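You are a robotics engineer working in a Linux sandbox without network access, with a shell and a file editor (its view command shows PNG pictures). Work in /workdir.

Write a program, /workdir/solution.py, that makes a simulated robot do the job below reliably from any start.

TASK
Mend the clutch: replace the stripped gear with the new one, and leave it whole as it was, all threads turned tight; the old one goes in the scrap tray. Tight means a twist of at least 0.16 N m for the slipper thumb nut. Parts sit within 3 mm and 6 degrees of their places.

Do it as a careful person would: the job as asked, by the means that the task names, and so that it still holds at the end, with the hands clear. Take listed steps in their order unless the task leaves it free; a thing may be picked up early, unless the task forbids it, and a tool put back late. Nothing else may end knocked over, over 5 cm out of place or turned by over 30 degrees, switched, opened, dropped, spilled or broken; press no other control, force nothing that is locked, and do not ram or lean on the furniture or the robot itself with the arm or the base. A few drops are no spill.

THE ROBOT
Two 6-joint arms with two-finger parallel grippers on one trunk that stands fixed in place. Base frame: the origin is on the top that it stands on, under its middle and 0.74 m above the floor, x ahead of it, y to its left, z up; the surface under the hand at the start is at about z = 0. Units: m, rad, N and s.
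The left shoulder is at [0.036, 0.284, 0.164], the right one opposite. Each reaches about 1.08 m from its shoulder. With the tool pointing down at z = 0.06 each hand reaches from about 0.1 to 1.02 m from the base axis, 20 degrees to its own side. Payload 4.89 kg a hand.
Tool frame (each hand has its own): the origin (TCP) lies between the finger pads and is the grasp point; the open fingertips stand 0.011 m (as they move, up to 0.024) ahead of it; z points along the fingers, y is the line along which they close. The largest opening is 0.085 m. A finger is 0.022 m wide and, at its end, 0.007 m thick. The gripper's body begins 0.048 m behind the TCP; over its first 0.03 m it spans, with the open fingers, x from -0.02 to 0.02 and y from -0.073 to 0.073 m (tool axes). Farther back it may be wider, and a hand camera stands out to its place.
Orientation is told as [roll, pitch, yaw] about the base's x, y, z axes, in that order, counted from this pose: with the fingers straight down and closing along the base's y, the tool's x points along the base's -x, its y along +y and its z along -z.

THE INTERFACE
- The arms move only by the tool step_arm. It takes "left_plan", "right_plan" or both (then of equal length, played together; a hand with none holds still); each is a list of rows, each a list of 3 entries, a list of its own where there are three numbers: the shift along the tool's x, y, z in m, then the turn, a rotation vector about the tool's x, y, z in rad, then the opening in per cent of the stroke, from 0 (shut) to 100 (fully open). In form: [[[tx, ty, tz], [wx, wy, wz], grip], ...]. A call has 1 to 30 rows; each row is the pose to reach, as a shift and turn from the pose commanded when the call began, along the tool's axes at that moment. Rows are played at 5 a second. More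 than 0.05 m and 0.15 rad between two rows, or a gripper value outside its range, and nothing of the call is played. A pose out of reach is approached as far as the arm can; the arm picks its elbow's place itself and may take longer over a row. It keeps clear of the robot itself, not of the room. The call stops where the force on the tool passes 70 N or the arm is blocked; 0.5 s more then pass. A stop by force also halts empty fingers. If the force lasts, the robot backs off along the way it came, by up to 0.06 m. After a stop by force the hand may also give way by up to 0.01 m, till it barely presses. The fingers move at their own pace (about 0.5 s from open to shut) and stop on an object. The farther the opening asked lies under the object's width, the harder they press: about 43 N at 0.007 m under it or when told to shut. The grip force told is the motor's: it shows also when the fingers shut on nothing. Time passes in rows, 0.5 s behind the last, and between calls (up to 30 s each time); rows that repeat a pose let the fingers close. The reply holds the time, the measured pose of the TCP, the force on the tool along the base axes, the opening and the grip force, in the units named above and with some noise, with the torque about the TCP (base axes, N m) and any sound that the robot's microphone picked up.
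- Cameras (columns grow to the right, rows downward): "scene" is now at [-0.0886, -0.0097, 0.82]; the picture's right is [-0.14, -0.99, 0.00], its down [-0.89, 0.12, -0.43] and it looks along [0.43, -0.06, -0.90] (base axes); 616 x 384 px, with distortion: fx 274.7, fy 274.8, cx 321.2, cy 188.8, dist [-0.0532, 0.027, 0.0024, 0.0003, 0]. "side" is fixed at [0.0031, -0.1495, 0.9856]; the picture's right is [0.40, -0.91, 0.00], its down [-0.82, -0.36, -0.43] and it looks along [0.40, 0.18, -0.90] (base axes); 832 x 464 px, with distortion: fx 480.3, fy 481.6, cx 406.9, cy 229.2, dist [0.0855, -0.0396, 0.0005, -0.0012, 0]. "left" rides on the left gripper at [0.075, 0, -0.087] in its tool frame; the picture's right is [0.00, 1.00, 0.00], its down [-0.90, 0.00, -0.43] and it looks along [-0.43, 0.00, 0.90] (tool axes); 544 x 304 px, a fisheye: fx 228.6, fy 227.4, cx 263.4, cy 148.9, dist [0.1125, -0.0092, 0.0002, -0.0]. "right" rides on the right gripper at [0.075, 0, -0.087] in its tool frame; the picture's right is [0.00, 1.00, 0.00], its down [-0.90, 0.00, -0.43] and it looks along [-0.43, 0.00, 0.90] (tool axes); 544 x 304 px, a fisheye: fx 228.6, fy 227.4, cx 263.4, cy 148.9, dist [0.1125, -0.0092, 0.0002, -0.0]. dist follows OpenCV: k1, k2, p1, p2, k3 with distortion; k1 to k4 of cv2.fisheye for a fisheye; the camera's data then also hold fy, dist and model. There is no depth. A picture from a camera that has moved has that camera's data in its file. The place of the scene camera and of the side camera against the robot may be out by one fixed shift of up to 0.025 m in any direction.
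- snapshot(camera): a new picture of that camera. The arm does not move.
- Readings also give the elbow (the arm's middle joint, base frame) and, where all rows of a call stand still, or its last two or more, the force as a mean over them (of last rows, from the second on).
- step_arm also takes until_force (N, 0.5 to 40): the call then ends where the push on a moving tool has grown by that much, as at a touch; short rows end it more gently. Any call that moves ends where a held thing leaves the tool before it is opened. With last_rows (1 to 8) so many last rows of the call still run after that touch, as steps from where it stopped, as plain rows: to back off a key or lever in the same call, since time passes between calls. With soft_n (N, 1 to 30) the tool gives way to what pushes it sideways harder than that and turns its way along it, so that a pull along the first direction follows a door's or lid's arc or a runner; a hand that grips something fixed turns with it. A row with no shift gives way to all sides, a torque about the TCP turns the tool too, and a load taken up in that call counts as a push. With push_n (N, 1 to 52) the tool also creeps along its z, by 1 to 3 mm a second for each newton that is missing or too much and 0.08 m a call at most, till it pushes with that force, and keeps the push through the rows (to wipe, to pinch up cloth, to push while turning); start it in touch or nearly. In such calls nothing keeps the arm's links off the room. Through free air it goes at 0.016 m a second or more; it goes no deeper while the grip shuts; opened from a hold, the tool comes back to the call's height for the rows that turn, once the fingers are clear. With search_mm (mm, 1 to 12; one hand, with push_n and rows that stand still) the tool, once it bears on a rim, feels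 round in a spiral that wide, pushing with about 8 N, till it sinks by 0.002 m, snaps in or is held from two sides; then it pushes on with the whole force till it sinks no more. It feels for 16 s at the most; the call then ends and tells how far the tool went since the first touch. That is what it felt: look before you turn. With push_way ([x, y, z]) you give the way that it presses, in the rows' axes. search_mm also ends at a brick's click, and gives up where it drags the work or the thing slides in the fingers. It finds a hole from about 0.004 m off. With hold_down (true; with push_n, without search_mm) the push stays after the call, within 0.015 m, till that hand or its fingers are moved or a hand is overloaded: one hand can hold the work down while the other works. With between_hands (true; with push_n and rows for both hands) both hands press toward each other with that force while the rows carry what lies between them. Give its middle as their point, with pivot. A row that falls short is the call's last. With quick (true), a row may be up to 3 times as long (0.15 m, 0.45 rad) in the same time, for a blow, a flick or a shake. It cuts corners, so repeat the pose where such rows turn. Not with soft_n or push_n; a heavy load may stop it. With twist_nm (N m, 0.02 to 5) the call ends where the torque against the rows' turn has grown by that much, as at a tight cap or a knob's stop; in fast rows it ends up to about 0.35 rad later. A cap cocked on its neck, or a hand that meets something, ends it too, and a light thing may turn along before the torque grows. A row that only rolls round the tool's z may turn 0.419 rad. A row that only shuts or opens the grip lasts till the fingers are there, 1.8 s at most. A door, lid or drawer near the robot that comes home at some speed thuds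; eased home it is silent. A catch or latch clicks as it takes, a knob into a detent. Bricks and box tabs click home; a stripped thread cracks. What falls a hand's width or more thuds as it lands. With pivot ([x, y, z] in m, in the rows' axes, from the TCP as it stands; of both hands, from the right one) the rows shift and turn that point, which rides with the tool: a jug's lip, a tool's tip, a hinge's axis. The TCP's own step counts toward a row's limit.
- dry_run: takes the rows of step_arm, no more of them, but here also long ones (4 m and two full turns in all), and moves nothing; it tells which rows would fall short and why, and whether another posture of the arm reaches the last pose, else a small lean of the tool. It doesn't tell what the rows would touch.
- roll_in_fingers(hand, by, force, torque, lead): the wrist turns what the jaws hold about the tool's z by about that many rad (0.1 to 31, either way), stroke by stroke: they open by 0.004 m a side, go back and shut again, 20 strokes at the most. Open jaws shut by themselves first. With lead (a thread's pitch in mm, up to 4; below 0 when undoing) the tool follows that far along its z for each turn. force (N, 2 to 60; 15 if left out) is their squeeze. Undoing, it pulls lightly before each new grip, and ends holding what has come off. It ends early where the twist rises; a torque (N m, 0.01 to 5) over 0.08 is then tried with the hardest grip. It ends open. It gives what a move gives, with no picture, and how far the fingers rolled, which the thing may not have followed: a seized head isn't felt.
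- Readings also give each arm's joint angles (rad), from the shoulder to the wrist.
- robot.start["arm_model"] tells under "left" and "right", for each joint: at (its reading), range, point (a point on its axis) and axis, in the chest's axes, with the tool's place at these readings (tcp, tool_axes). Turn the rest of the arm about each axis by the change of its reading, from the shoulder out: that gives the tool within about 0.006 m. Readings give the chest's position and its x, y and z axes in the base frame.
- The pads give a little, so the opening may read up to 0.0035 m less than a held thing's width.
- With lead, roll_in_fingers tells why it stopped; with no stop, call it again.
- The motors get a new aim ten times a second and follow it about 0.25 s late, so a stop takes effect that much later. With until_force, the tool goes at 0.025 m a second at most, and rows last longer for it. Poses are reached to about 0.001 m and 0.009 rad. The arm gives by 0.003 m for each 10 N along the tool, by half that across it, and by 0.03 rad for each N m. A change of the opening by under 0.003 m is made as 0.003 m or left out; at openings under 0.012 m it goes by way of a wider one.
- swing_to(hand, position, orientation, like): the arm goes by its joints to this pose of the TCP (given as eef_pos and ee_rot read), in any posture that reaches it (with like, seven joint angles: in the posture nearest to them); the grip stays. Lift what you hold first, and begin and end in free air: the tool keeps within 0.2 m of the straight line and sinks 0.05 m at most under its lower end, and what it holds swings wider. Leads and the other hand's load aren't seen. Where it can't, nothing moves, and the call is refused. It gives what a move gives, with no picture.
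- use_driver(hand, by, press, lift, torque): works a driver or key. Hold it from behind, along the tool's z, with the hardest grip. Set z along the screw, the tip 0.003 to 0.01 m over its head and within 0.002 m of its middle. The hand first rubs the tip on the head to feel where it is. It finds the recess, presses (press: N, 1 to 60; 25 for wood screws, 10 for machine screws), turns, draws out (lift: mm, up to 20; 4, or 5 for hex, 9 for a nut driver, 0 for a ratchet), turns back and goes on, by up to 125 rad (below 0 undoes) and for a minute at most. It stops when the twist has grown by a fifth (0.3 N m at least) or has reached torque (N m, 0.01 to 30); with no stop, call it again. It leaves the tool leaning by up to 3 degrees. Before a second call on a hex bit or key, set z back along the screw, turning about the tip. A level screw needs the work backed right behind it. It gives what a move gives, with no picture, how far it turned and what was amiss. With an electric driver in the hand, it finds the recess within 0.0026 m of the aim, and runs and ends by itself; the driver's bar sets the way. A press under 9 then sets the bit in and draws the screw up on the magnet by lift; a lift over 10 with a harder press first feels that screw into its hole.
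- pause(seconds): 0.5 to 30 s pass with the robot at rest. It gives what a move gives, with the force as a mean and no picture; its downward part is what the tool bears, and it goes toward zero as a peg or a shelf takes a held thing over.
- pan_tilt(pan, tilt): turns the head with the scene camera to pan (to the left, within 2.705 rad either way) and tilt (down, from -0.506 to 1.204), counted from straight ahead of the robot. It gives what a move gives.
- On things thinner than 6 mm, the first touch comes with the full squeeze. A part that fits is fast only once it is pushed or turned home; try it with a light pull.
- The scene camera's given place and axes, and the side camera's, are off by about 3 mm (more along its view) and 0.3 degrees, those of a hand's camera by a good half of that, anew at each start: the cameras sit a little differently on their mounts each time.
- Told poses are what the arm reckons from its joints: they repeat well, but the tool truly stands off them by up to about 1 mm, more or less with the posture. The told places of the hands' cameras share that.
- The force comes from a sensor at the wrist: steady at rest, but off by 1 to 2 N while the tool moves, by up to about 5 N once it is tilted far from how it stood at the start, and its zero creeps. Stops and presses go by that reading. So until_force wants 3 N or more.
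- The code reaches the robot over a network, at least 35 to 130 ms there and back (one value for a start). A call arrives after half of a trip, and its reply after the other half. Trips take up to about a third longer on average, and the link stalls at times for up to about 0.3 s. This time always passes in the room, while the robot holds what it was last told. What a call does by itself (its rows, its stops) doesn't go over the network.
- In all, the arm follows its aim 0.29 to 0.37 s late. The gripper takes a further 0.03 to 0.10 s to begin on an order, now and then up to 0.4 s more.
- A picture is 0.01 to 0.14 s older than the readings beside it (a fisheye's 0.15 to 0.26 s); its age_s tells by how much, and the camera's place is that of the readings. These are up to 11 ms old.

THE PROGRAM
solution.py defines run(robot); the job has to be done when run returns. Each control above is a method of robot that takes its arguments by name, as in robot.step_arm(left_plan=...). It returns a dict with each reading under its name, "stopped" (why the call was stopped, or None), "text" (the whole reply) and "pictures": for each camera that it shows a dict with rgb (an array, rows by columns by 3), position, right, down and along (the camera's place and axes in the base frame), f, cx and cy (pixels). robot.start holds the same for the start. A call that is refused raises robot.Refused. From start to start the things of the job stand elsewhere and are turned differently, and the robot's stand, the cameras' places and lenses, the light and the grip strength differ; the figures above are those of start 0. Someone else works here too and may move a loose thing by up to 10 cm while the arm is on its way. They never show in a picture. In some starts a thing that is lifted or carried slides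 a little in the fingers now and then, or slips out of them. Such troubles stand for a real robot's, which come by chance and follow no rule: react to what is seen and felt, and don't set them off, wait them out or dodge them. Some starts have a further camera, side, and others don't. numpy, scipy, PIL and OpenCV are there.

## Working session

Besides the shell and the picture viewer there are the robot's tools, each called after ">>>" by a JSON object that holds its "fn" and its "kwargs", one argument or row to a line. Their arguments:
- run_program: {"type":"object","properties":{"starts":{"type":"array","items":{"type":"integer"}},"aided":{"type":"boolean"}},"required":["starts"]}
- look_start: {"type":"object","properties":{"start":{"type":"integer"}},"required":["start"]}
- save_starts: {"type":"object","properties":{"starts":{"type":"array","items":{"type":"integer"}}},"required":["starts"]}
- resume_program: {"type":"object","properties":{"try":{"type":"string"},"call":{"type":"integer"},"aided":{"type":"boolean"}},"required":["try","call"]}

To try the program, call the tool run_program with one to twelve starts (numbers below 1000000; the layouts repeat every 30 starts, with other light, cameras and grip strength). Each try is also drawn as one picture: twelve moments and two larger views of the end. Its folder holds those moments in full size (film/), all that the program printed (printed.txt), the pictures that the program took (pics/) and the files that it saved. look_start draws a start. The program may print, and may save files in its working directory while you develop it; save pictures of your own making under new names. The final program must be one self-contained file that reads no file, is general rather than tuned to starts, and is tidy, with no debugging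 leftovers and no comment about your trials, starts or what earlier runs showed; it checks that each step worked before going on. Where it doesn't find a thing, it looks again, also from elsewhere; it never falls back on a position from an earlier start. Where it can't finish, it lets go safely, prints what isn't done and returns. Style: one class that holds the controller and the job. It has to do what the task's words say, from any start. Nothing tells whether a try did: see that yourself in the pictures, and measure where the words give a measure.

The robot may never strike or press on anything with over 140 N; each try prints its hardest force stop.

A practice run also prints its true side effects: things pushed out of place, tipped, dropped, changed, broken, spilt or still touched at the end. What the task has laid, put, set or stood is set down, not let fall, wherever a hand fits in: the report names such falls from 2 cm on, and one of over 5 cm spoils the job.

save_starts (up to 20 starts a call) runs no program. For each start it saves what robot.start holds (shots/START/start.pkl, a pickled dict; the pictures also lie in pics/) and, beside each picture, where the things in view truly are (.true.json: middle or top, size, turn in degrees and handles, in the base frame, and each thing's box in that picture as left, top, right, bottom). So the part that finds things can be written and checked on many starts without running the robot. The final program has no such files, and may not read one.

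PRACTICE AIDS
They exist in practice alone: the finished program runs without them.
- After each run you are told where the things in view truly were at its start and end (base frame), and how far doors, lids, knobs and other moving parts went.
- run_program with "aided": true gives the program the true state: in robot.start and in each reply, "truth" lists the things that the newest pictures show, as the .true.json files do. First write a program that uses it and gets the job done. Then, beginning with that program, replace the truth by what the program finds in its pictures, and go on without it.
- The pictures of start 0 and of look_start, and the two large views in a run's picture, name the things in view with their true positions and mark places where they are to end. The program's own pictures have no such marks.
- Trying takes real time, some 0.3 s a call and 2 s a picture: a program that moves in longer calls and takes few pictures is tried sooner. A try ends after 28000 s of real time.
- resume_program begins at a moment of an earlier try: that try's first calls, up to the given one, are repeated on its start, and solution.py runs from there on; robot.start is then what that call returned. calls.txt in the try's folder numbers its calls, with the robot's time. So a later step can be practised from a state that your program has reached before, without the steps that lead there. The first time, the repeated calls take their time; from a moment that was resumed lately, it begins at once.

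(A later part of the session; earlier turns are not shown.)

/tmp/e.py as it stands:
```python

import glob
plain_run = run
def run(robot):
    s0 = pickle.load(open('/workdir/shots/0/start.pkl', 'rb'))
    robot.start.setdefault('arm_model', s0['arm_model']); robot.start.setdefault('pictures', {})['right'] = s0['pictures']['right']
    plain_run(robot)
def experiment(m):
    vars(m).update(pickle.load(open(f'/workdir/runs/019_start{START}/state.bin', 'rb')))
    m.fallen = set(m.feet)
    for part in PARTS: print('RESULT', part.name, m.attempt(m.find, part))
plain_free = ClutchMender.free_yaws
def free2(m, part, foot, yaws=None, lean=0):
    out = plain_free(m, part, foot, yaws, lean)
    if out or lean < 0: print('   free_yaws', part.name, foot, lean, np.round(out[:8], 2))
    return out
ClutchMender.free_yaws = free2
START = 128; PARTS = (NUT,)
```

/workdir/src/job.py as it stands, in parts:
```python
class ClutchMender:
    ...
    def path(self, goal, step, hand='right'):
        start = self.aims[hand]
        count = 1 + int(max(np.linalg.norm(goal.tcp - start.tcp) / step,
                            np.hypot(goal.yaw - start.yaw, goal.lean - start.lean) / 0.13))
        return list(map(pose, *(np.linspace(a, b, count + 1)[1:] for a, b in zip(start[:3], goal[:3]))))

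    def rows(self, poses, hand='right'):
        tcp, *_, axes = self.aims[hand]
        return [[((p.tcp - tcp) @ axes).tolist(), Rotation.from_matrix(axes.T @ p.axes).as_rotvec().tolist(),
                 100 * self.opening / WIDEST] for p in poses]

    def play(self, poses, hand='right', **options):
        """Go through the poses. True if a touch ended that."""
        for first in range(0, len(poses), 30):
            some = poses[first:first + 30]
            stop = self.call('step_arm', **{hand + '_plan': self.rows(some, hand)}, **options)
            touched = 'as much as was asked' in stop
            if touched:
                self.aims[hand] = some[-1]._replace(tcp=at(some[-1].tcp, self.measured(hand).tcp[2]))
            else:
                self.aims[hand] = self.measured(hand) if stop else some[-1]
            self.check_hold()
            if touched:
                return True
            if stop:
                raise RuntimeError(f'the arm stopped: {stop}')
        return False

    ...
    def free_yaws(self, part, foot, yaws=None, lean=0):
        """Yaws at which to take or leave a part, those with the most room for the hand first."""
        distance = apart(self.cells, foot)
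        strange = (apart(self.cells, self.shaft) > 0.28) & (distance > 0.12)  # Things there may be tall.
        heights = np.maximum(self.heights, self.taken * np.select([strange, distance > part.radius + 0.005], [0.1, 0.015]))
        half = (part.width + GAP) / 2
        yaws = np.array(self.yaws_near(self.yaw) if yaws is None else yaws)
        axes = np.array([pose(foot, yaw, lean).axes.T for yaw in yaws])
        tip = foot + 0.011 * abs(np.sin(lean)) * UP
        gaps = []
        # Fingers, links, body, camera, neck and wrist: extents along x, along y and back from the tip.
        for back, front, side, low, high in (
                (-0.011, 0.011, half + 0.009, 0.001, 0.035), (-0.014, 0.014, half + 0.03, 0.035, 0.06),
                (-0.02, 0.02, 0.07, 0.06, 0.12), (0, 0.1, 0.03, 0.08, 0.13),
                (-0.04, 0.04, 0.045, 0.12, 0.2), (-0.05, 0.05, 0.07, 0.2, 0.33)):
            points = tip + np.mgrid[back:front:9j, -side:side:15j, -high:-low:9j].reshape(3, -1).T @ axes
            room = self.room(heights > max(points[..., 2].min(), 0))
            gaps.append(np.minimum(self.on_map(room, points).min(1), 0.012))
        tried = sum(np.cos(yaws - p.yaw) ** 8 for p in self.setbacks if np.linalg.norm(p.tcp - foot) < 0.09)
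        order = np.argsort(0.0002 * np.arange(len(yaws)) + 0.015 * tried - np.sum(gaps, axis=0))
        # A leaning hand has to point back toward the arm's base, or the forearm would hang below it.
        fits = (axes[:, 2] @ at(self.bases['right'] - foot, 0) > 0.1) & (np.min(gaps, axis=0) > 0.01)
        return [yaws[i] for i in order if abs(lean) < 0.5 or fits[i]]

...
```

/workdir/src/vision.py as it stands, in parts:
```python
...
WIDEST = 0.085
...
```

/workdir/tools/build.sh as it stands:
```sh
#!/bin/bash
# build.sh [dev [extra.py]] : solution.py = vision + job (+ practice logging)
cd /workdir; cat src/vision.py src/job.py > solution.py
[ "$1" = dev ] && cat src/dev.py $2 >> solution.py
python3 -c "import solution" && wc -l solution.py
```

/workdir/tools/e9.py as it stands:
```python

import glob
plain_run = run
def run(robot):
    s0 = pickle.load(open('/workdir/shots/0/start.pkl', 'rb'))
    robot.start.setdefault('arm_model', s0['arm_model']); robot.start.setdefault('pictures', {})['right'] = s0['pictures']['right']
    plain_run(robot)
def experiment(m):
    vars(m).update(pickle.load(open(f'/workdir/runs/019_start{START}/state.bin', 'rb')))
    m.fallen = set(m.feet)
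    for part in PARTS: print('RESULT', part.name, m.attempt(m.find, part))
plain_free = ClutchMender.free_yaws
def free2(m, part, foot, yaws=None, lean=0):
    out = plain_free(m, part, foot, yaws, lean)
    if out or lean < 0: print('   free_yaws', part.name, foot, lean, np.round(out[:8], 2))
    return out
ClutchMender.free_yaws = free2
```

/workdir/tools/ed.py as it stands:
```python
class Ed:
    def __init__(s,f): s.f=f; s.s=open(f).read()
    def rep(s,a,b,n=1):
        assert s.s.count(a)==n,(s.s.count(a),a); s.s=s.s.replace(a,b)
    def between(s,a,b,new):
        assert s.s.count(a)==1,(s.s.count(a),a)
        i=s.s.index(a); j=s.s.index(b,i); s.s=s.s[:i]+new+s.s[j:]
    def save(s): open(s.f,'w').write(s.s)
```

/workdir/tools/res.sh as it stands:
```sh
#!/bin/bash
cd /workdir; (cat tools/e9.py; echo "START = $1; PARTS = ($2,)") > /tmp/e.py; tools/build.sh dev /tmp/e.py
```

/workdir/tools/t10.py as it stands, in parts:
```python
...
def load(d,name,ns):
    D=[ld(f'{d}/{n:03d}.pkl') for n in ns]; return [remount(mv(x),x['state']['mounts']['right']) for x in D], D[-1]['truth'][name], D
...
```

```bash
cd /workdir && cut -c1-480 runs/024_start128/log.txt; python3 -c "
import pickle; s=pickle.load(open('shots/0/start.pkl','rb')); print(s['arm_model']['right']['range'])"
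```

```text
(0.36, 0.0) -0.4 -1.5+ -1.2+ -0.9+ -0.6+ -0.3+ 0.1+ 0.4+ 0.7+ 1.0+ 1.3+ 1.6+ 1.9+ 2.2+ 2.5+ 2.8+ 3.2+
(0.36, 0.0) -0.55 -1.5+ -1.2+ -0.9+ -0.6+ -0.3+ 0.1+ 0.4+ 0.7+ 1.0+ 1.3+ 1.6+ 1.9+ 2.2+ 2.5+ 2.8+ 3.2+
(0.36, 0.0) -0.7 -1.5+ -1.2+ -0.9+ -0.6+ -0.3+ 0.1+ 0.4+ 0.7+ 1.0+ 1.3+ 1.6+ 1.9+ 2.2+ 2.5+ 2.8+ 3.2+
(0.17, 0.04) -0.4 -1.5+ -1.2+ -0.9+ -0.6+ -0.3+ 0.1+ 0.4+ 0.7+ 1.0+ 1.3+ 1.6+ 1.9+ 2.2+ 2.5+ 2.8+ 3.2+
(0.17, 0.04) -0.55 -1.5+ -1.2+ -0.9+ -0.6+ -0.3+ 0.1+ 0.4+ 0.7+ 1.0+ 1.3+ 1.6+ 1.9+ 2.2+ 2.5+ 2.8+ 3.2+
(0.17, 0.04) -0.7 -1.5+ -1.2+ -0.9+ -0.6- -0.3- 0.1- 0.4- 0.7+ 1.0+ 1.3+ 1.6+ 1.9+ 2.2+ 2.5+ 2.8+ 3.2+
(0.38, -0.15) -0.4 -1.5+ -1.2+ -0.9+ -0.6+ -0.3+ 0.1+ 0.4+ 0.7+ 1.0+ 1.3+ 1.6+ 1.9+ 2.2+ 2.5+ 2.8+ 3.2+
(0.38, -0.15) -0.55 -1.5+ -1.2+ -0.9+ -0.6+ -0.3+ 0.1+ 0.4+ 0.7+ 1.0+ 1.3+ 1.6+ 1.9+ 2.2+ 2.5+ 2.8+ 3.2+
(0.38, -0.15) -0.7 -1.5+ -1.2+ -0.9+ -0.6+ -0.3+ 0.1+ 0.4+ 0.7- 1.0- 1.3+ 1.6+ 1.9+ 2.2+ 2.5+ 2.8+ 3.2+
END new gear [0.253, 0.067, 0.004] -126.0 0
END pressure plate [0.377, -0.042, 0.006] 39.0 180
END slipper coil [0.39, -0.074, 0.008] -98.0 180
END slipper thumb nut [0.363, 0.003, 0.006] 72.0 180
END stripped gear [0.328, -0.207, 0.008] -134.0 0
CLOCK 376.8 calls 7
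[[-2.96706, 2.96706], [-1.65806, 1.95477], [0.0, 0.0], [0.03491, 2.86234], [-1.15192, 4.76475], [-2.96706, 2.96706], [-3.05433, 3.05433]]
```

```bash
cd /workdir && python3 - <<'E'
import sys; sys.path.insert(0,'tools')
from ed import Ed
e=Ed('src/job.py')
e.between("    def rows(self, poses","    def play(","""    def rows(self, poses, hand='right'):
        tcp, yaw, _, axes = self.aims[hand]
        rows = []
        for goal in poses:
            turn = Rotation.from_matrix(axes.T @ goal.axes).as_rotvec()
            if turn[2] * (goal.yaw - yaw) > 1:  # Past half a turn it has to go the long way round.
                turn *= 1 - 2 * np.pi / np.linalg.norm(turn)
            rows.append([((goal.tcp - tcp) @ axes).tolist(), turn.tolist(), 100 * self.opening / WIDEST])
        return rows

""")
e.rep("(np.min(gaps, axis=0) > 0.01)","(np.min(gaps, axis=0) > 0.01 * (abs(lean) - 0.3))")
e.save()
E
grep -h LANDED runs/019_start12[0-8]/log.txt | grep -E "plate|coil" | cut -c1-140; tools/res.sh 125 "PLATE"
```

```text
LANDED pressure plate [0.0541 0.0237 0.011 ] {'yaw': -83.0, 'tilt': 16, 'foot_top_z': [-0.001, 0.023]}
LANDED slipper coil [ 0.0621 -0.0373  0.008 ] {'yaw': 1.0, 'tilt': 0, 'foot_top_z': [0.0, 0.016]}
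LANDED pressure plate [-0.0008  0.0005  0.093 ] {'yaw': -90.0, 'tilt': 0, 'foot_top_z': [0.087, 0.099]}
LANDED slipper coil [-0.0008  0.0005  0.107 ] {'yaw': -90.0, 'tilt': 0, 'foot_top_z': [0.099, 0.115]}
LANDED pressure plate [0.071  0.0774 0.006 ] {'yaw': -121.0, 'tilt': 0, 'foot_top_z': [0.0, 0.012]}
LANDED slipper coil [ 0.172  -0.0526  0.007 ] {'yaw': 146.0, 'tilt': 90, 'foot_top_z': [-0.002, 0.017]}
LANDED pressure plate [0.0004 0.0006 0.157 ] {'yaw': -90.0, 'tilt': 0, 'foot_top_z': [0.151, 0.163]}
LANDED slipper coil [ 0.1764 -0.1074  0.007 ] {'yaw': 142.0, 'tilt': 90, 'foot_top_z': [-0.003, 0.018]}
LANDED pressure plate [0.2044 0.0021 0.019 ] {'yaw': -83.0, 'tilt': 53, 'foot_top_z': [-0.004, 0.041]}
LANDED slipper coil [0.1034 0.0951 0.007 ] {'yaw': 109.0, 'tilt': 90, 'foot_top_z': [-0.002, 0.017]}
LANDED pressure plate [ 0.1101 -0.0179  0.006 ] {'yaw': -129.0, 'tilt': 180, 'foot_top_z': [0.0, 0.012]}
LANDED slipper coil [ 0.1061 -0.0919  0.007 ] {'yaw': 4.0, 'tilt': 90, 'foot_top_z': [-0.002, 0.017]}
LANDED pressure plate [ 0.067  -0.0152  0.006 ] {'yaw': -133.0, 'tilt': 0, 'foot_top_z': [0.0, 0.012]}
LANDED slipper coil [ 0.112  -0.0092  0.007 ] {'yaw': -98.0, 'tilt': 90, 'foot_top_z': [-0.002, 0.017]}
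LANDED pressure plate [0.0975 0.032  0.006 ] {'yaw': -103.0, 'tilt': 0, 'foot_top_z': [0.0, 0.012]}
LANDED slipper coil [ 0.2005 -0.083   0.007 ] {'yaw': -86.0, 'tilt': 90, 'foot_top_z': [-0.003, 0.018]}
LANDED pressure plate [0.137  0.0079 0.006 ] {'yaw': 39.0, 'tilt': 180, 'foot_top_z': [0.0, 0.012]}
LANDED slipper coil [ 0.15   -0.0241  0.008 ] {'yaw': -98.0, 'tilt': 180, 'foot_top_z': [0.0, 0.016]}
961 solution.py
```

>>> {"fn": "resume_program", "kwargs": {
  "try": "019_start125",
  "call": 113,
  "aided": true
}}

```text
start 125: the program ran to its end; ended at 515 s after 88 calls; force stops 0; side effects: sl worn was dropped, not set down; picture: runs/025_start125/film.png
truly, at the start (base frame, m): new gear middle [0.198, 0.207, 0.02], turned -92.0 degrees; pressure plate middle [0.24, 0.05, 0.093], turned -90.0 degrees; slipper coil middle [0.24, 0.05, 0.107], turned -90.0 degrees; slipper thumb nut middle [0.24, 0.05, 0.121], turned -90.0 degrees; stripped gear middle [0.24, 0.05, 0.083], turned -90.0 degrees; scrap tray top [0.332, -0.12, 0.004], turned -90.0 degrees; leaflet middle [0.542, 0.042, 0.133], turned -86.0 degrees; short green coil middle [0.323, 0.409, 0.042], turned -90.0 degrees; leaflet middle [0.519, 0.56, 0.133], turned -90.0 degrees; rod end middle [0.323, 0.355, 0.027], turned -90.0 degrees; buggy wheel middle [0.6, -0.27, 0.013], turned 90.0 degrees; scrap tray middle [0.332, -0.12, 0.012], turned -90.0 degrees; spring cup middle [0.251, 0.355, 0.019], turned -90.0 degrees; peg board middle [0.285, 0.382, 0.01], turned -90.0 degrees; preload collar middle [0.251, 0.409, 0.013], turned -90.0 degrees
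truly, at the end (base frame, m): new gear middle [0.22, 0.178, 0.012], turned -115.0 degrees; pressure plate middle [0.15, 0.024, 0.006], turned -149.0 degrees; slipper coil middle [0.346, -0.042, 0.007], turned 4.0 degrees; slipper thumb nut middle [0.357, -0.152, 0.01], turned -137.0 degrees; stripped gear middle [0.319, -0.029, 0.011], turned -137.0 degrees; scrap tray top [0.332, -0.121, 0.004], turned -90.0 degrees; clutch board middle [0.205, -0.155, 0.011], turned -90.0 degrees; gear board middle [0.242, 0.206, 0.011], turned -93.0 degrees; scrap tray middle [0.332, -0.121, 0.012], turned -90.0 degrees; spring cup middle [0.251, 0.355, 0.019], turned -90.0 degrees; leaflet middle [0.542, 0.042, 0.133], turned -86.0 degrees; rod end middle [0.323, 0.355, 0.027], turned -90.0 degrees; peg board middle [0.285, 0.382, 0.01], turned -90.0 degrees; preload collar middle [0.251, 0.409, 0.013], turned -90.0 degrees; short green coil middle [0.323, 0.409, 0.042], turned -90.0 degrees
```

```bash
cd /workdir && cut -c1-200 runs/025_start125/log.txt | grep -vE "set_down|stand_up|^[0-9]+ park" | head -50
```

```text
17 find_lie [view view view] pressure plate [0.3496 0.0349 0.    ] -> [0.3495 0.0319 0.0129 3.1416 0.    ] 
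   free_yaws pressure plate [0.3495 0.0319 0.0034] -0.7 []
   free_yaws pressure plate [0.3495 0.0319 0.0034] -0.4 [ 1.57  1.88  1.26 -1.26  2.2   0.94  0.63 -0.94]
21 lower 0.0507 6 0.0050 -> False | tcp [0.3494, 0.0314, 0.0499] F [0.6, 0.5, 0.9] w 0.0541 rot [0.004, -0.401, 1.565] j [0.593, 0.284, 0.0, 2.251, 2.766, 1.241, -0.934]
24 lower 0.0307 -> False | tcp [0.3486, 0.0327, 0.0307] F [0.9, 0.3, 0.4] w 0.0541 rot [0.004, -0.401, 1.565] j [0.597, 0.333, 0.0, 2.262, 2.827, 1.241, -0.93]
25 seize pressure plate [0.3495 0.0323 0.0034] -> None | tcp [0.3487, 0.0327, 0.0306] F [1.1, 0.5, 0.8] w 0.0384 in_hand [ 0.011  -0.      0.0248] []
   free_yaws pressure plate [ 0.3519 -0.2541  0.    ] 1.13 [1.56]
    28 INHAND pressure plate [ 10.   -0.3  22.4 180. ] -> [ 10.1   0.1  22.1 157. ] t 413.1
32 lower 0.0345 5 0.0050 -> False | tcp [0.3516, -0.2535, 0.0343] F [-1.3, -1.9, 0.7] w 0.0384 rot [0.002, 1.131, 1.569] j [0.641, 0.461, 0.0, 2.103, 1.658, 2.379, -0.517]
33 lower 0.0135 3 -> True | tcp [0.3518, -0.2533, 0.0286] F [-1.0, -3.4, 3.3] w 0.0384 rot [0.002, 1.129, 1.569] j [0.641, 0.475, 0.0, 2.105, 1.676, 2.379, -0.518]
    34 MOVED pressure plate [0.352, -0.278, 0.028] -> [0.363, -0.303, 0.006] -143.0 180 t 426.8 hand [0.3517, -0.2533, 0.0286]
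49 find_lie [view view] pressure plate [ 0.3635 -0.3015  0.    ] -> [ 0.3628 -0.3033  0.0127  3.1416  0.    ] 
   free_yaws pressure plate [ 0.3628 -0.3033  0.0032] -0.7 [2.51 2.83 3.14]
53 lower 0.0494 6 0.0050 -> False | tcp [0.3637, -0.3049, 0.0493] F [0.9, -1.0, -0.1] w 0.0541 rot [0.002, -0.697, 2.513] j [-0.26, 0.15, 0.0, 2.244, 1.731, 1.34, -2.854]
56 lower 0.0294 -> False | tcp [0.3692, -0.3075, 0.0292] F [0.7, -1.0, -0.4] w 0.0541 rot [0.002, -0.697, 2.513] j [-0.264, 0.208, 0.0, 2.25, 1.792, 1.342, -2.857]
57 seize pressure plate [ 0.369  -0.3079  0.0032] -> None | tcp [0.3692, -0.3076, 0.0292] F [0.7, -1.0, -0.1] w 0.0381 in_hand [0.0167 0.     0.0199] []
   free_yaws pressure plate [0.1439 0.0339 0.    ] 1.13 [1.88]
    60 INHAND pressure plate [  9.1   0.4  22.7 180. ] -> [  9.   -0.4  23.  139. ] t 475.4
64 lower 0.0371 5 0.0050 -> False | tcp [0.1455, 0.034, 0.0371] F [-1.4, -1.4, 1.6] w 0.0381 rot [-0.009, 1.131, 1.866] j [1.337, 0.763, 0.0, 1.477, 1.171, 2.053, -0.244]
65 lower 0.0161 3 -> True | tcp [0.1455, 0.034, 0.0215] F [-1.7, -1.3, 2.1] w 0.0381 rot [-0.007, 1.131, 1.867] j [1.337, 0.787, 0.0, 1.482, 1.197, 2.053, -0.244]
    66 MOVED pressure plate [0.153, 0.011, 0.02] -> [0.15, 0.024, 0.006] -149.0 0 t 490.1 hand [0.1455, 0.034, 0.0215]
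84 find_lie [view view view] pressure plate [0.15   0.0234 0.    ] -> [0.1498 0.0235 0.001  0.0182 0.0557] 
88 sight view pressure plate [0.1498 0.0235 0.    ] 0.0150 -> [[0.1495 0.0233 0.    ]] 
88 find pressure plate -> [0.1495 0.0233 0.    ] 
RESULT pressure plate True
END new gear [0.22, 0.178, 0.012] -115.0 0
END pressure plate [0.15, 0.024, 0.006] -149.0 0
END slipper coil [0.346, -0.042, 0.007] 4.0 90
END slipper thumb nut [0.357, -0.152, 0.01] -137.0 0
END stripped gear [0.319, -0.029, 0.011] -137.0 17
CLOCK 515.0 calls 88
```

```bash
cd /workdir && ls runs | tail -4 && grep -n "long way round\|LEAN_RANGE\[0\], -0.4\|abs(lean) - 0.3" src/job.py && tools/res.sh 126 "COIL"
```

```text
022_start128
023_start128
024_start128
025_start125
52:            if turn[2] * (goal.yaw - yaw) > 1:  # Past half a turn it has to go the long way round.
203:        fits = (axes[:, 2] @ at(self.bases['right'] - foot, 0) > 0.1) & (np.min(gaps, axis=0) > 0.01 * (abs(lean) - 0.3))
374:        for lean in (LEAN_RANGE[0], -0.4) if tilt > 3 else (0,):
961 solution.py
```

>>> {"fn": "resume_program", "kwargs": {
  "try": "019_start126",
  "call": 116,
  "aided": true
}}

```text
start 126: the program ran to its end; ended at 457 s after 68 calls; force stops 0; side effects: sl worn was dropped, not set down; picture: runs/026_start126/film.png
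truly, at the start (base frame, m): new gear middle [0.095, 0.137, 0.02], turned -76.0 degrees; pressure plate middle [0.24, 0.0, 0.093], turned -90.0 degrees; slipper coil middle [0.24, 0.0, 0.107], turned -90.0 degrees; slipper thumb nut middle [0.24, 0.0, 0.121], turned -90.0 degrees; stripped gear middle [0.24, 0.0, 0.083], turned -90.0 degrees; scrap tray top [0.332, -0.17, 0.004], turned -90.0 degrees; leaflet middle [0.529, -0.059, 0.133], turned -91.0 degrees; rod end middle [0.323, 0.305, 0.027], turned -90.0 degrees; short green coil middle [0.323, 0.359, 0.042], turned -90.0 degrees; leaflet middle [0.519, 0.51, 0.133], turned -90.0 degrees; buggy wheel middle [0.6, -0.32, 0.013], turned 90.0 degrees; peg board middle [0.285, 0.332, 0.01], turned -90.0 degrees; spring cup middle [0.251, 0.305, 0.019], turned -90.0 degrees; buggy wheel middle [0.615, -0.4, 0.013], turned 115.0 degrees; buggy wheel middle [0.53, -0.43, 0.013], turned 165.0 degrees; scrap tray middle [0.332, -0.17, 0.012], turned -90.0 degrees
truly, at the end (base frame, m):
```

```bash
cd /workdir && d=$(ls -d runs/*_start126 | tail -1); echo $d; cut -c1-200 $d/log.txt | grep -vE "set_down|stand_up|^[0-9]+ park" | head -50
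```

```text
runs/026_start126
17 find_lie [view view view] coil [ 0.222  -0.1238  0.    ] -> None 
29 find_lie [view view view] coil [ 0.353  -0.0088  0.    ] -> [ 0.3448 -0.0079  0.0054  0.1642  1.5622] 
   free_yaws coil [ 0.3528 -0.0087  0.    ] 0 [ 3.04 -0.1 ]
33 lower 0.0450 6 0.0050 -> False | tcp [0.3534, -0.0079, 0.0448] F [-0.1, -0.4, 0.2] w 0.0304
36 lower 0.0250 -> False | tcp [0.3516, -0.0093, 0.0246] F [-0.5, 0.1, 0.4] w 0.0304
37 seize coil [ 0.3528 -0.0087  0.    ] -> None | tcp [0.3516, -0.0094, 0.0251] F [0.0, -0.9, 1.6] w 0.0148 in_hand [ 0.001  -0.      0.0251] []
   free_yaws coil [0.32   0.1122 0.    ] 1.13 [2.5]
44 lower 0.0328 5 0.0050 -> False | tcp [0.3206, 0.1117, 0.0327] F [1.0, 0.7, -0.9] w 0.0144 rot [-0.005, 1.133, 2.494] j [1.241, 0.77, 0.0, 1.593, 1.782, 2.609, -0.918]
45 lower 0.0118 3 -> True | tcp [0.3207, 0.1118, 0.0211] F [1.4, 0.6, 0.6] w 0.0144 rot [-0.005, 1.133, 2.494] j [1.241, 0.789, 0.0, 1.593, 1.805, 2.609, -0.918]
64 find_lie [view view view] coil [0.3278 0.1085 0.    ] -> [ 0.3279  0.1084 -0.0011  0.      0.    ] 
68 sight view coil [0.3279 0.1084 0.    ] 0.0150 -> [[0.3282 0.1084 0.    ]] 
68 find coil -> [0.3282 0.1084 0.    ] 
RESULT coil True
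END new gear [0.157, 0.059, 0.004] 31.0 0
END pressure plate [0.307, -0.015, 0.006] -133.0 0
END slipper coil [0.333, 0.103, 0.014] -146.0 155
END slipper thumb nut [0.326, 0.053, 0.012] -169.0 90
END stripped gear [0.33, -0.171, 0.008] -135.0 0
CLOCK 456.4 calls 68
```

```bash
cd /workdir && ls runs/026_start126 runs/026_start126/film | tr '\n' ' '; python3 - <<'E'
import pickle, glob, numpy as np, cv2
fs=sorted(glob.glob('/workdir/runs/026_start126/*.pkl'))[-4:]
ims=[cv2.resize(np.asarray(pickle.load(open(f,'rb'))['pic']['rgb'])[0:200,140:400],None,fx=2,fy=2,interpolation=cv2.INTER_CUBIC) for f in fs]
cv2.imwrite('/workdir/view/a.png',np.vstack([np.hstack(ims[:2]),np.hstack(ims[2:])])[...,::-1])
E
```

```text
runs/026_start126: 005.pkl 009.pkl 013.pkl 017.pkl 021.pkl 025.pkl 029.pkl 042.pkl 052.pkl 056.pkl 060.pkl 064.pkl 068.pkl calls.txt film film.png log.txt pics printed.txt solution.py  runs/026_start126/film: 00_358s.png 01_358s.png 02_378s.png 03_378s.png 04_399s.png 05_399s.png 06_421s.png 07_421s.png 08_444s.png 09_444s.png 10_457s.png 11_457s.png 
```

View /workdir/view/a.png

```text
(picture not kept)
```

```bash
cd /workdir && ls runs | tail -2 && tools/build.sh dev
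```

```text
025_start125
026_start126
943 solution.py
```

>>> {"fn": "run_program", "kwargs": {
  "starts": [150,160,161,162,163,164,165,166,169,170,171,172],
  "aided": true
}}

```text
start 150: the program ran to its end; ended at 695 s after 262 calls; force stops 0; side effects: none; picture: runs/027_start150/film.png
truly, at the start (base frame, m): new gear middle [0.232, 0.137, 0.02], turned -109.0 degrees; pressure plate middle [0.24, 0.0, 0.093], turned -90.0 degrees; slipper coil middle [0.24, 0.0, 0.107], turned -90.0 degrees; slipper thumb nut middle [0.24, 0.0, 0.121], turned -90.0 degrees; stripped gear middle [0.24, 0.0, 0.083], turned -90.0 degrees; scrap tray top [0.332, -0.17, 0.004], turned -90.0 degrees; buggy wheel middle [0.6, -0.32, 0.013], turned 90.0 degrees; leaflet middle [0.556, 0.046, 0.133], turned -90.0 degrees; scrap tray middle [0.332, -0.17, 0.012], turned -90.0 degrees; buggy wheel middle [0.615, -0.4, 0.013], turned 115.0 degrees; buggy wheel middle [0.53, -0.43, 0.013], turned 165.0 degrees; rod end middle [0.323, 0.305, 0.027], turned -90.0 degrees; short green coil middle [0.323, 0.359, 0.042], turned -90.0 degrees; leaflet middle [0.519, 0.51, 0.133], turned -90.0 degrees; buggy wheel middle [0.59, -0.48, 0.013], turned 140.0 degrees
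truly, at the end (base frame, m): new gear middle [0.24, 0.0, 0.083], turned -109.0 degrees; pressure plate middle [0.24, 0.0, 0.093], turned -90.0 degrees; slipper coil middle [0.24, 0.0, 0.107], turned -90.0 degrees; slipper thumb nut middle [0.24, 0.0, 0.121], turned -92.0 degrees; stripped gear middle [0.332, -0.17, 0.008], turned -90.0 degrees; scrap tray top [0.332, -0.17, 0.004], turned -90.0 degrees
The clutch is mended.

start 160: the program ran to its end; ended at 714 s after 270 calls; force stops 0; side effects: none; picture: runs/027_start160/film.png
truly, at the start (base frame, m): new gear middle [0.065, 0.199, 0.02], turned -74.0 degrees; pressure plate middle [0.19, 0.1, 0.093], turned -90.0 degrees; slipper coil middle [0.19, 0.1, 0.107], turned -90.0 degrees; slipper thumb nut middle [0.19, 0.1, 0.121], turned -90.0 degrees; stripped gear middle [0.19, 0.1, 0.083], turned -90.0 degrees; scrap tray top [0.282, -0.07, 0.004], turned -90.0 degrees; leaflet middle [0.488, 0.065, 0.133], turned -84.0 degrees; leaflet middle [0.469, 0.61, 0.133], turned -90.0 degrees; short green coil middle [0.273, 0.459, 0.042], turned -90.0 degrees; scrap tray middle [0.282, -0.07, 0.012], turned -90.0 degrees; rod end middle [0.273, 0.405, 0.027], turned -90.0 degrees; peg board middle [0.235, 0.432, 0.01], turned -90.0 degrees; spring cup middle [0.201, 0.405, 0.019], turned -90.0 degrees
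truly, at the end (base frame, m): new gear middle [0.19, 0.1, 0.083], turned -78.0 degrees; pressure plate middle [0.19, 0.1, 0.093], turned -84.0 degrees; slipper coil middle [0.19, 0.101, 0.107], turned -90.0 degrees; slipper thumb nut middle [0.19, 0.1, 0.121], turned -90.0 degrees; stripped gear middle [0.283, -0.07, 0.008], turned -90.0 degrees; scrap tray top [0.282, -0.07, 0.004], turned -90.0 degrees
The clutch is mended.

start 161: the program ran to its end; ended at 707 s after 267 calls; force stops 0; side effects: none; picture: runs/027_start161/film.png
truly, at the start (base frame, m): new gear middle [0.153, 0.121, 0.02], turned -59.0 degrees; pressure plate middle [0.24, -0.05, 0.093], turned -90.0 degrees; slipper coil middle [0.24, -0.05, 0.107], turned -90.0 degrees; slipper thumb nut middle [0.24, -0.05, 0.121], turned -90.0 degrees; stripped gear middle [0.24, -0.05, 0.083], turned -90.0 degrees; scrap tray top [0.332, -0.22, 0.004], turned -90.0 degrees; buggy wheel middle [0.6, -0.37, 0.013], turned 90.0 degrees; buggy wheel middle [0.615, -0.45, 0.013], turned 115.0 degrees; buggy wheel middle [0.53, -0.48, 0.013], turned 165.0 degrees; buggy wheel middle [0.59, -0.53, 0.013], turned 140.0 degrees; leaflet middle [0.551, -0.096, 0.133], turned -87.0 degrees; rod end middle [0.323, 0.255, 0.027], turned -90.0 degrees; short green coil middle [0.323, 0.309, 0.042], turned -90.0 degrees
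truly, at the end (base frame, m): new gear middle [0.24, -0.05, 0.083], turned -58.0 degrees; pressure plate middle [0.24, -0.05, 0.093], turned -90.0 degrees; slipper coil middle [0.24, -0.05, 0.107], turned -90.0 degrees; slipper thumb nut middle [0.24, -0.05, 0.121], turned -93.0 degrees; stripped gear middle [0.331, -0.22, 0.008], turned -90.0 degrees; scrap tray top [0.332, -0.22, 0.004], turned -90.0 degrees; leaflet middle [0.551, -0.096, 0.133], turned -87.0 degrees; scrap tray middle [0.332, -0.22, 0.012], turned -90.0 degrees
The clutch is mended.

start 162: the program ran to its end; ended at 716 s after 272 calls; force stops 0; side effects: none; picture: runs/027_start162/film.png
truly, at the start (base frame, m): new gear middle [0.315, 0.129, 0.02], turned -91.0 degrees; pressure plate middle [0.24, 0.0, 0.093], turned -90.0 degrees; slipper coil middle [0.24, 0.0, 0.107], turned -90.0 degrees; slipper thumb nut middle [0.24, 0.0, 0.121], turned -90.0 degrees; stripped gear middle [0.24, 0.0, 0.083], turned -90.0 degrees; scrap tray top [0.332, -0.17, 0.004], turned -90.0 degrees; leaflet middle [0.569, 0.02, 0.133], turned -91.0 degrees; buggy wheel middle [0.6, -0.32, 0.013], turned 90.0 degrees; gear board middle [0.359, 0.129, 0.011], turned -91.0 degrees; buggy wheel middle [0.53, -0.43, 0.013], turned 165.0 degrees; leaflet middle [0.519, 0.51, 0.133], turned -90.0 degrees; buggy wheel middle [0.615, -0.4, 0.013], turned 115.0 degrees; rod end middle [0.323, 0.305, 0.027], turned -90.0 degrees; scrap tray middle [0.332, -0.17, 0.012], turned -90.0 degrees; short green coil middle [0.323, 0.359, 0.042], turned -90.0 degrees; buggy wheel middle [0.59, -0.48, 0.013], turned 140.0 degrees
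truly, at the end (base frame, m): new gear middle [0.24, 0.0, 0.083], turned -91.0 degrees; pressure plate middle [0.24, 0.0, 0.093], turned -90.0 degrees; slipper thumb nut middle [0.24, 0.0, 0.121], turned -93.0 degrees; stripped gear middle [0.333, -0.17, 0.008], turned -90.0 degrees; scrap tray top [0.332, -0.17, 0.004], turned -90.0 degrees
The clutch is mended.

start 163: the program ran to its end; ended at 735 s after 301 calls; force stops 0; side effects: none; picture: runs/027_start163/film.png
truly, at the start (base frame, m): new gear middle [0.102, 0.257, 0.02], turned -108.0 degrees; pressure plate middle [0.19, 0.05, 0.093], turned -90.0 degrees; slipper coil middle [0.19, 0.05, 0.107], turned -90.0 degrees; slipper thumb nut middle [0.19, 0.05, 0.121], turned -90.0 degrees; stripped gear middle [0.19, 0.05, 0.083], turned -90.0 degrees; scrap tray top [0.282, -0.12, 0.004], turned -90.0 degrees; leaflet middle [0.468, 0.56, 0.133], turned -90.0 degrees; leaflet middle [0.511, 0.073, 0.133], turned -91.0 degrees; short green coil middle [0.273, 0.409, 0.042], turned -90.0 degrees
truly, at the end (base frame, m): new gear middle [0.19, 0.05, 0.083], turned -108.0 degrees; pressure plate middle [0.19, 0.05, 0.093], turned -88.0 degrees; slipper coil middle [0.19, 0.05, 0.107], turned -89.0 degrees; slipper thumb nut middle [0.19, 0.05, 0.121], turned -93.0 degrees; stripped gear middle [0.282, -0.12, 0.008], turned -90.0 degrees; scrap tray top [0.282, -0.12, 0.004], turned -90.0 degrees
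Trouble: the pressure plate has moved. The clutch is mended.

start 164: the program ran to its end; ended at 716 s after 299 calls; force stops 0; side effects: none; picture: runs/027_start164/film.png
truly, at the start (base frame, m): new gear middle [0.299, 0.164, 0.02], turned -116.0 degrees; pressure plate middle [0.24, 0.05, 0.093], turned -90.0 degrees; slipper coil middle [0.24, 0.05, 0.107], turned -90.0 degrees; slipper thumb nut middle [0.24, 0.05, 0.121], turned -90.0 degrees; stripped gear middle [0.24, 0.05, 0.083], turned -90.0 degrees; scrap tray top [0.332, -0.12, 0.004], turned -90.0 degrees; leaflet middle [0.555, 0.044, 0.133], turned -90.0 degrees; scrap tray middle [0.332, -0.12, 0.012], turned -90.0 degrees; buggy wheel middle [0.6, -0.27, 0.013], turned 90.0 degrees; rod end middle [0.323, 0.355, 0.027], turned -90.0 degrees; short green coil middle [0.323, 0.409, 0.042], turned -90.0 degrees; gear board middle [0.339, 0.145, 0.011], turned -116.0 degrees; leaflet middle [0.519, 0.56, 0.133], turned -90.0 degrees; clutch board middle [0.205, -0.155, 0.011], turned -90.0 degrees
truly, at the end (base frame, m): new gear middle [0.24, 0.05, 0.083], turned -116.0 degrees; pressure plate middle [0.24, 0.05, 0.093], turned -90.0 degrees; slipper coil middle [0.24, 0.05, 0.107], turned -90.0 degrees; slipper thumb nut middle [0.24, 0.05, 0.121], turned -94.0 degrees; stripped gear middle [0.332, -0.119, 0.008], turned -90.0 degrees; scrap tray top [0.332, -0.12, 0.004], turned -90.0 degrees
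Trouble: the thumb nut needs a new grip. The clutch is mended.

start 165: the program ran to its end; ended at 745 s after 268 calls; force stops 0; side effects: none; picture: runs/027_start165/film.png
truly, at the start (base frame, m): new gear middle [0.073, 0.151, 0.02], turned -56.0 degrees; pressure plate middle [0.19, 0.0, 0.093], turned -90.0 degrees; slipper coil middle [0.19, 0.0, 0.107], turned -90.0 degrees; slipper thumb nut middle [0.19, 0.0, 0.121], turned -90.0 degrees; stripped gear middle [0.19, 0.0, 0.083], turned -90.0 degrees; scrap tray top [0.282, -0.17, 0.004], turned -90.0 degrees; leaflet middle [0.487, -0.017, 0.133], turned -87.0 degrees; leaflet middle [0.469, 0.51, 0.133], turned -90.0 degrees; buggy wheel middle [0.55, -0.32, 0.013], turned 90.0 degrees; buggy wheel middle [0.565, -0.4, 0.013], turned 115.0 degrees; buggy wheel middle [0.48, -0.43, 0.013], turned 165.0 degrees; scrap tray middle [0.282, -0.17, 0.012], turned -90.0 degrees; short green coil middle [0.273, 0.359, 0.042], turned -90.0 degrees
truly, at the end (base frame, m): new gear middle [0.19, 0.0, 0.083], turned -56.0 degrees; pressure plate middle [0.19, 0.0, 0.093], turned -90.0 degrees; slipper thumb nut middle [0.19, 0.0, 0.121], turned -91.0 degrees; stripped gear middle [0.282, -0.17, 0.008], turned -90.0 degrees; scrap tray top [0.282, -0.17, 0.004], turned -90.0 degrees; leaflet middle [0.487, -0.017, 0.133], turned -87.0 degrees
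The clutch is mended.

start 166: the program ran to its end; ended at 671 s after 266 calls; force stops 0; side effects: none; picture: runs/027_start166/film.png
truly, at the start (base frame, m): new gear middle [0.174, 0.255, 0.02], turned -99.0 degrees; pressure plate middle [0.19, 0.05, 0.093], turned -90.0 degrees; slipper coil middle [0.19, 0.05, 0.107], turned -90.0 degrees; slipper thumb nut middle [0.19, 0.05, 0.121], turned -90.0 degrees; stripped gear middle [0.19, 0.05, 0.083], turned -90.0 degrees; scrap tray top [0.282, -0.12, 0.004], turned -90.0 degrees; leaflet middle [0.522, 0.034, 0.133], turned -91.0 degrees; buggy wheel middle [0.55, -0.27, 0.013], turned 90.0 degrees; leaflet middle [0.469, 0.56, 0.133], turned -90.0 degrees; short green coil middle [0.273, 0.409, 0.042], turned -90.0 degrees; rod end middle [0.273, 0.355, 0.027], turned -90.0 degrees; buggy wheel middle [0.565, -0.35, 0.013], turned 115.0 degrees; peg board middle [0.235, 0.382, 0.01], turned -90.0 degrees; spring cup middle [0.201, 0.355, 0.019], turned -90.0 degrees; gear board middle [0.218, 0.248, 0.011], turned -99.0 degrees; scrap tray middle [0.282, -0.12, 0.012], turned -90.0 degrees
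truly, at the end (base frame, m): new gear middle [0.19, 0.05, 0.083], turned -99.0 degrees; pressure plate middle [0.189, 0.05, 0.093], turned -90.0 degrees; slipper coil middle [0.19, 0.05, 0.107], turned -108.0 degrees; slipper thumb nut middle [0.19, 0.05, 0.121], turned -91.0 degrees; stripped gear middle [0.282, -0.119, 0.008], turned -90.0 degrees; scrap tray top [0.282, -0.12, 0.004], turned -90.0 degrees
The clutch is mended.

start 169: the program ran to its end; ended at 693 s after 269 calls; force stops 0; side effects: none; picture: runs/027_start169/film.png
truly, at the start (base frame, m): new gear middle [0.194, 0.146, 0.02], turned -115.0 degrees; pressure plate middle [0.14, -0.05, 0.093], turned -90.0 degrees; slipper coil middle [0.14, -0.05, 0.107], turned -90.0 degrees; slipper thumb nut middle [0.14, -0.05, 0.121], turned -90.0 degrees; stripped gear middle [0.14, -0.05, 0.083], turned -90.0 degrees; scrap tray top [0.232, -0.22, 0.004], turned -90.0 degrees; leaflet middle [0.464, -0.096, 0.133], turned -94.0 degrees; buggy wheel middle [0.5, -0.37, 0.013], turned 90.0 degrees; buggy wheel middle [0.515, -0.45, 0.013], turned 115.0 degrees; buggy wheel middle [0.43, -0.48, 0.013], turned 165.0 degrees; buggy wheel middle [0.49, -0.53, 0.013], turned 140.0 degrees; gear board middle [0.234, 0.128, 0.011], turned -115.0 degrees; rod end middle [0.223, 0.255, 0.027], turned -90.0 degrees
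truly, at the end (base frame, m): new gear middle [0.14, -0.05, 0.083], turned -115.0 degrees; pressure plate middle [0.14, -0.05, 0.093], turned -90.0 degrees; slipper coil middle [0.141, -0.049, 0.107], turned -90.0 degrees; slipper thumb nut middle [0.14, -0.05, 0.121], turned -91.0 degrees; stripped gear middle [0.233, -0.219, 0.008], turned -90.0 degrees; scrap tray top [0.232, -0.22, 0.004], turned -90.0 degrees; leaflet middle [0.464, -0.096, 0.133], turned -94.0 degrees
The clutch is mended.

start 170: the program ran to its end; ended at 701 s after 269 calls; force stops 0; side effects: none; picture: runs/027_start170/film.png
truly, at the start (base frame, m): new gear middle [0.238, 0.159, 0.02], turned -121.0 degrees; pressure plate middle [0.24, 0.0, 0.093], turned -90.0 degrees; slipper coil middle [0.24, 0.0, 0.107], turned -90.0 degrees; slipper thumb nut middle [0.24, 0.0, 0.121], turned -90.0 degrees; stripped gear middle [0.24, 0.0, 0.083], turned -90.0 degrees; scrap tray top [0.332, -0.17, 0.004], turned -90.0 degrees; leaflet middle [0.552, 0.072, 0.133], turned -90.0 degrees; buggy wheel middle [0.6, -0.32, 0.013], turned 90.0 degrees; buggy wheel middle [0.615, -0.4, 0.013], turned 115.0 degrees; buggy wheel middle [0.53, -0.43, 0.013], turned 165.0 degrees; buggy wheel middle [0.59, -0.48, 0.013], turned 140.0 degrees; rod end middle [0.323, 0.305, 0.027], turned -90.0 degrees; short green coil middle [0.323, 0.359, 0.042], turned -90.0 degrees; gear board middle [0.275, 0.136, 0.011], turned -121.0 degrees; leaflet middle [0.519, 0.51, 0.133], turned -90.0 degrees; scrap tray middle [0.332, -0.17, 0.012], turned -90.0 degrees
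truly, at the end (base frame, m): new gear middle [0.24, 0.0, 0.083], turned -121.0 degrees; pressure plate middle [0.24, 0.0, 0.093], turned -75.0 degrees; slipper coil middle [0.24, 0.001, 0.107], turned -87.0 degrees; slipper thumb nut middle [0.24, 0.0, 0.121], turned -95.0 degrees; stripped gear middle [0.333, -0.17, 0.008], turned -90.0 degrees; scrap tray top [0.332, -0.17, 0.004], turned -90.0 degrees
The clutch is mended.

start 171: the program ran to its end; ended at 747 s after 295 calls; force stops 0; side effects: none; picture: runs/027_start171/film.png
truly, at the start (base frame, m): new gear middle [0.22, 0.194, 0.02], turned -123.0 degrees; pressure plate middle [0.19, 0.05, 0.093], turned -90.0 degrees; slipper coil middle [0.19, 0.05, 0.107], turned -90.0 degrees; slipper thumb nut middle [0.19, 0.05, 0.121], turned -90.0 degrees; stripped gear middle [0.19, 0.05, 0.083], turned -90.0 degrees; scrap tray top [0.282, -0.12, 0.004], turned -90.0 degrees; leaflet middle [0.469, 0.56, 0.133], turned -90.0 degrees; short green coil middle [0.273, 0.409, 0.042], turned -90.0 degrees; leaflet middle [0.519, 0.04, 0.133], turned -87.0 degrees; rod end middle [0.273, 0.355, 0.027], turned -90.0 degrees; peg board middle [0.235, 0.382, 0.01], turned -90.0 degrees; gear board middle [0.257, 0.17, 0.011], turned -123.0 degrees; spring cup middle [0.201, 0.355, 0.019], turned -90.0 degrees; preload collar middle [0.201, 0.409, 0.013], turned -90.0 degrees; buggy wheel middle [0.55, -0.27, 0.013], turned 90.0 degrees; scrap tray middle [0.282, -0.12, 0.012], turned -90.0 degrees
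truly, at the end (base frame, m): new gear middle [0.19, 0.05, 0.083], turned -123.0 degrees; pressure plate middle [0.19, 0.05, 0.093], turned -90.0 degrees; slipper coil middle [0.19, 0.05, 0.107], turned -71.0 degrees; slipper thumb nut middle [0.19, 0.05, 0.121], turned -51.0 degrees; stripped gear middle [0.282, -0.12, 0.008], turned -90.0 degrees; scrap tray top [0.282, -0.12, 0.004], turned -90.0 degrees
Trouble: the thumb nut has moved. The clutch is mended.

start 172: the program ran to its end; ended at 717 s after 268 calls; force stops 0; side effects: none; picture: runs/027_start172/film.png
truly, at the start (base frame, m): new gear middle [0.184, 0.084, 0.02], turned -62.0 degrees; pressure plate middle [0.24, -0.05, 0.093], turned -90.0 degrees; slipper coil middle [0.24, -0.05, 0.107], turned -90.0 degrees; slipper thumb nut middle [0.24, -0.05, 0.121], turned -90.0 degrees; stripped gear middle [0.24, -0.05, 0.083], turned -90.0 degrees; scrap tray top [0.332, -0.22, 0.004], turned -90.0 degrees; buggy wheel middle [0.6, -0.37, 0.013], turned 90.0 degrees; leaflet middle [0.558, 0.02, 0.133], turned -87.0 degrees; buggy wheel middle [0.615, -0.45, 0.013], turned 115.0 degrees; buggy wheel middle [0.53, -0.48, 0.013], turned 165.0 degrees; buggy wheel middle [0.59, -0.53, 0.013], turned 140.0 degrees; scrap tray middle [0.332, -0.22, 0.012], turned -90.0 degrees
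truly, at the end (base frame, m): new gear middle [0.24, -0.05, 0.083], turned -61.0 degrees; pressure plate middle [0.24, -0.05, 0.093], turned -90.0 degrees; slipper thumb nut middle [0.24, -0.05, 0.121], turned -95.0 degrees; stripped gear middle [0.332, -0.22, 0.008], turned -90.0 degrees; scrap tray top [0.332, -0.22, 0.004], turned -90.0 degrees; scrap tray middle [0.332, -0.22, 0.012], turned -90.0 degrees
The clutch is mended.
```

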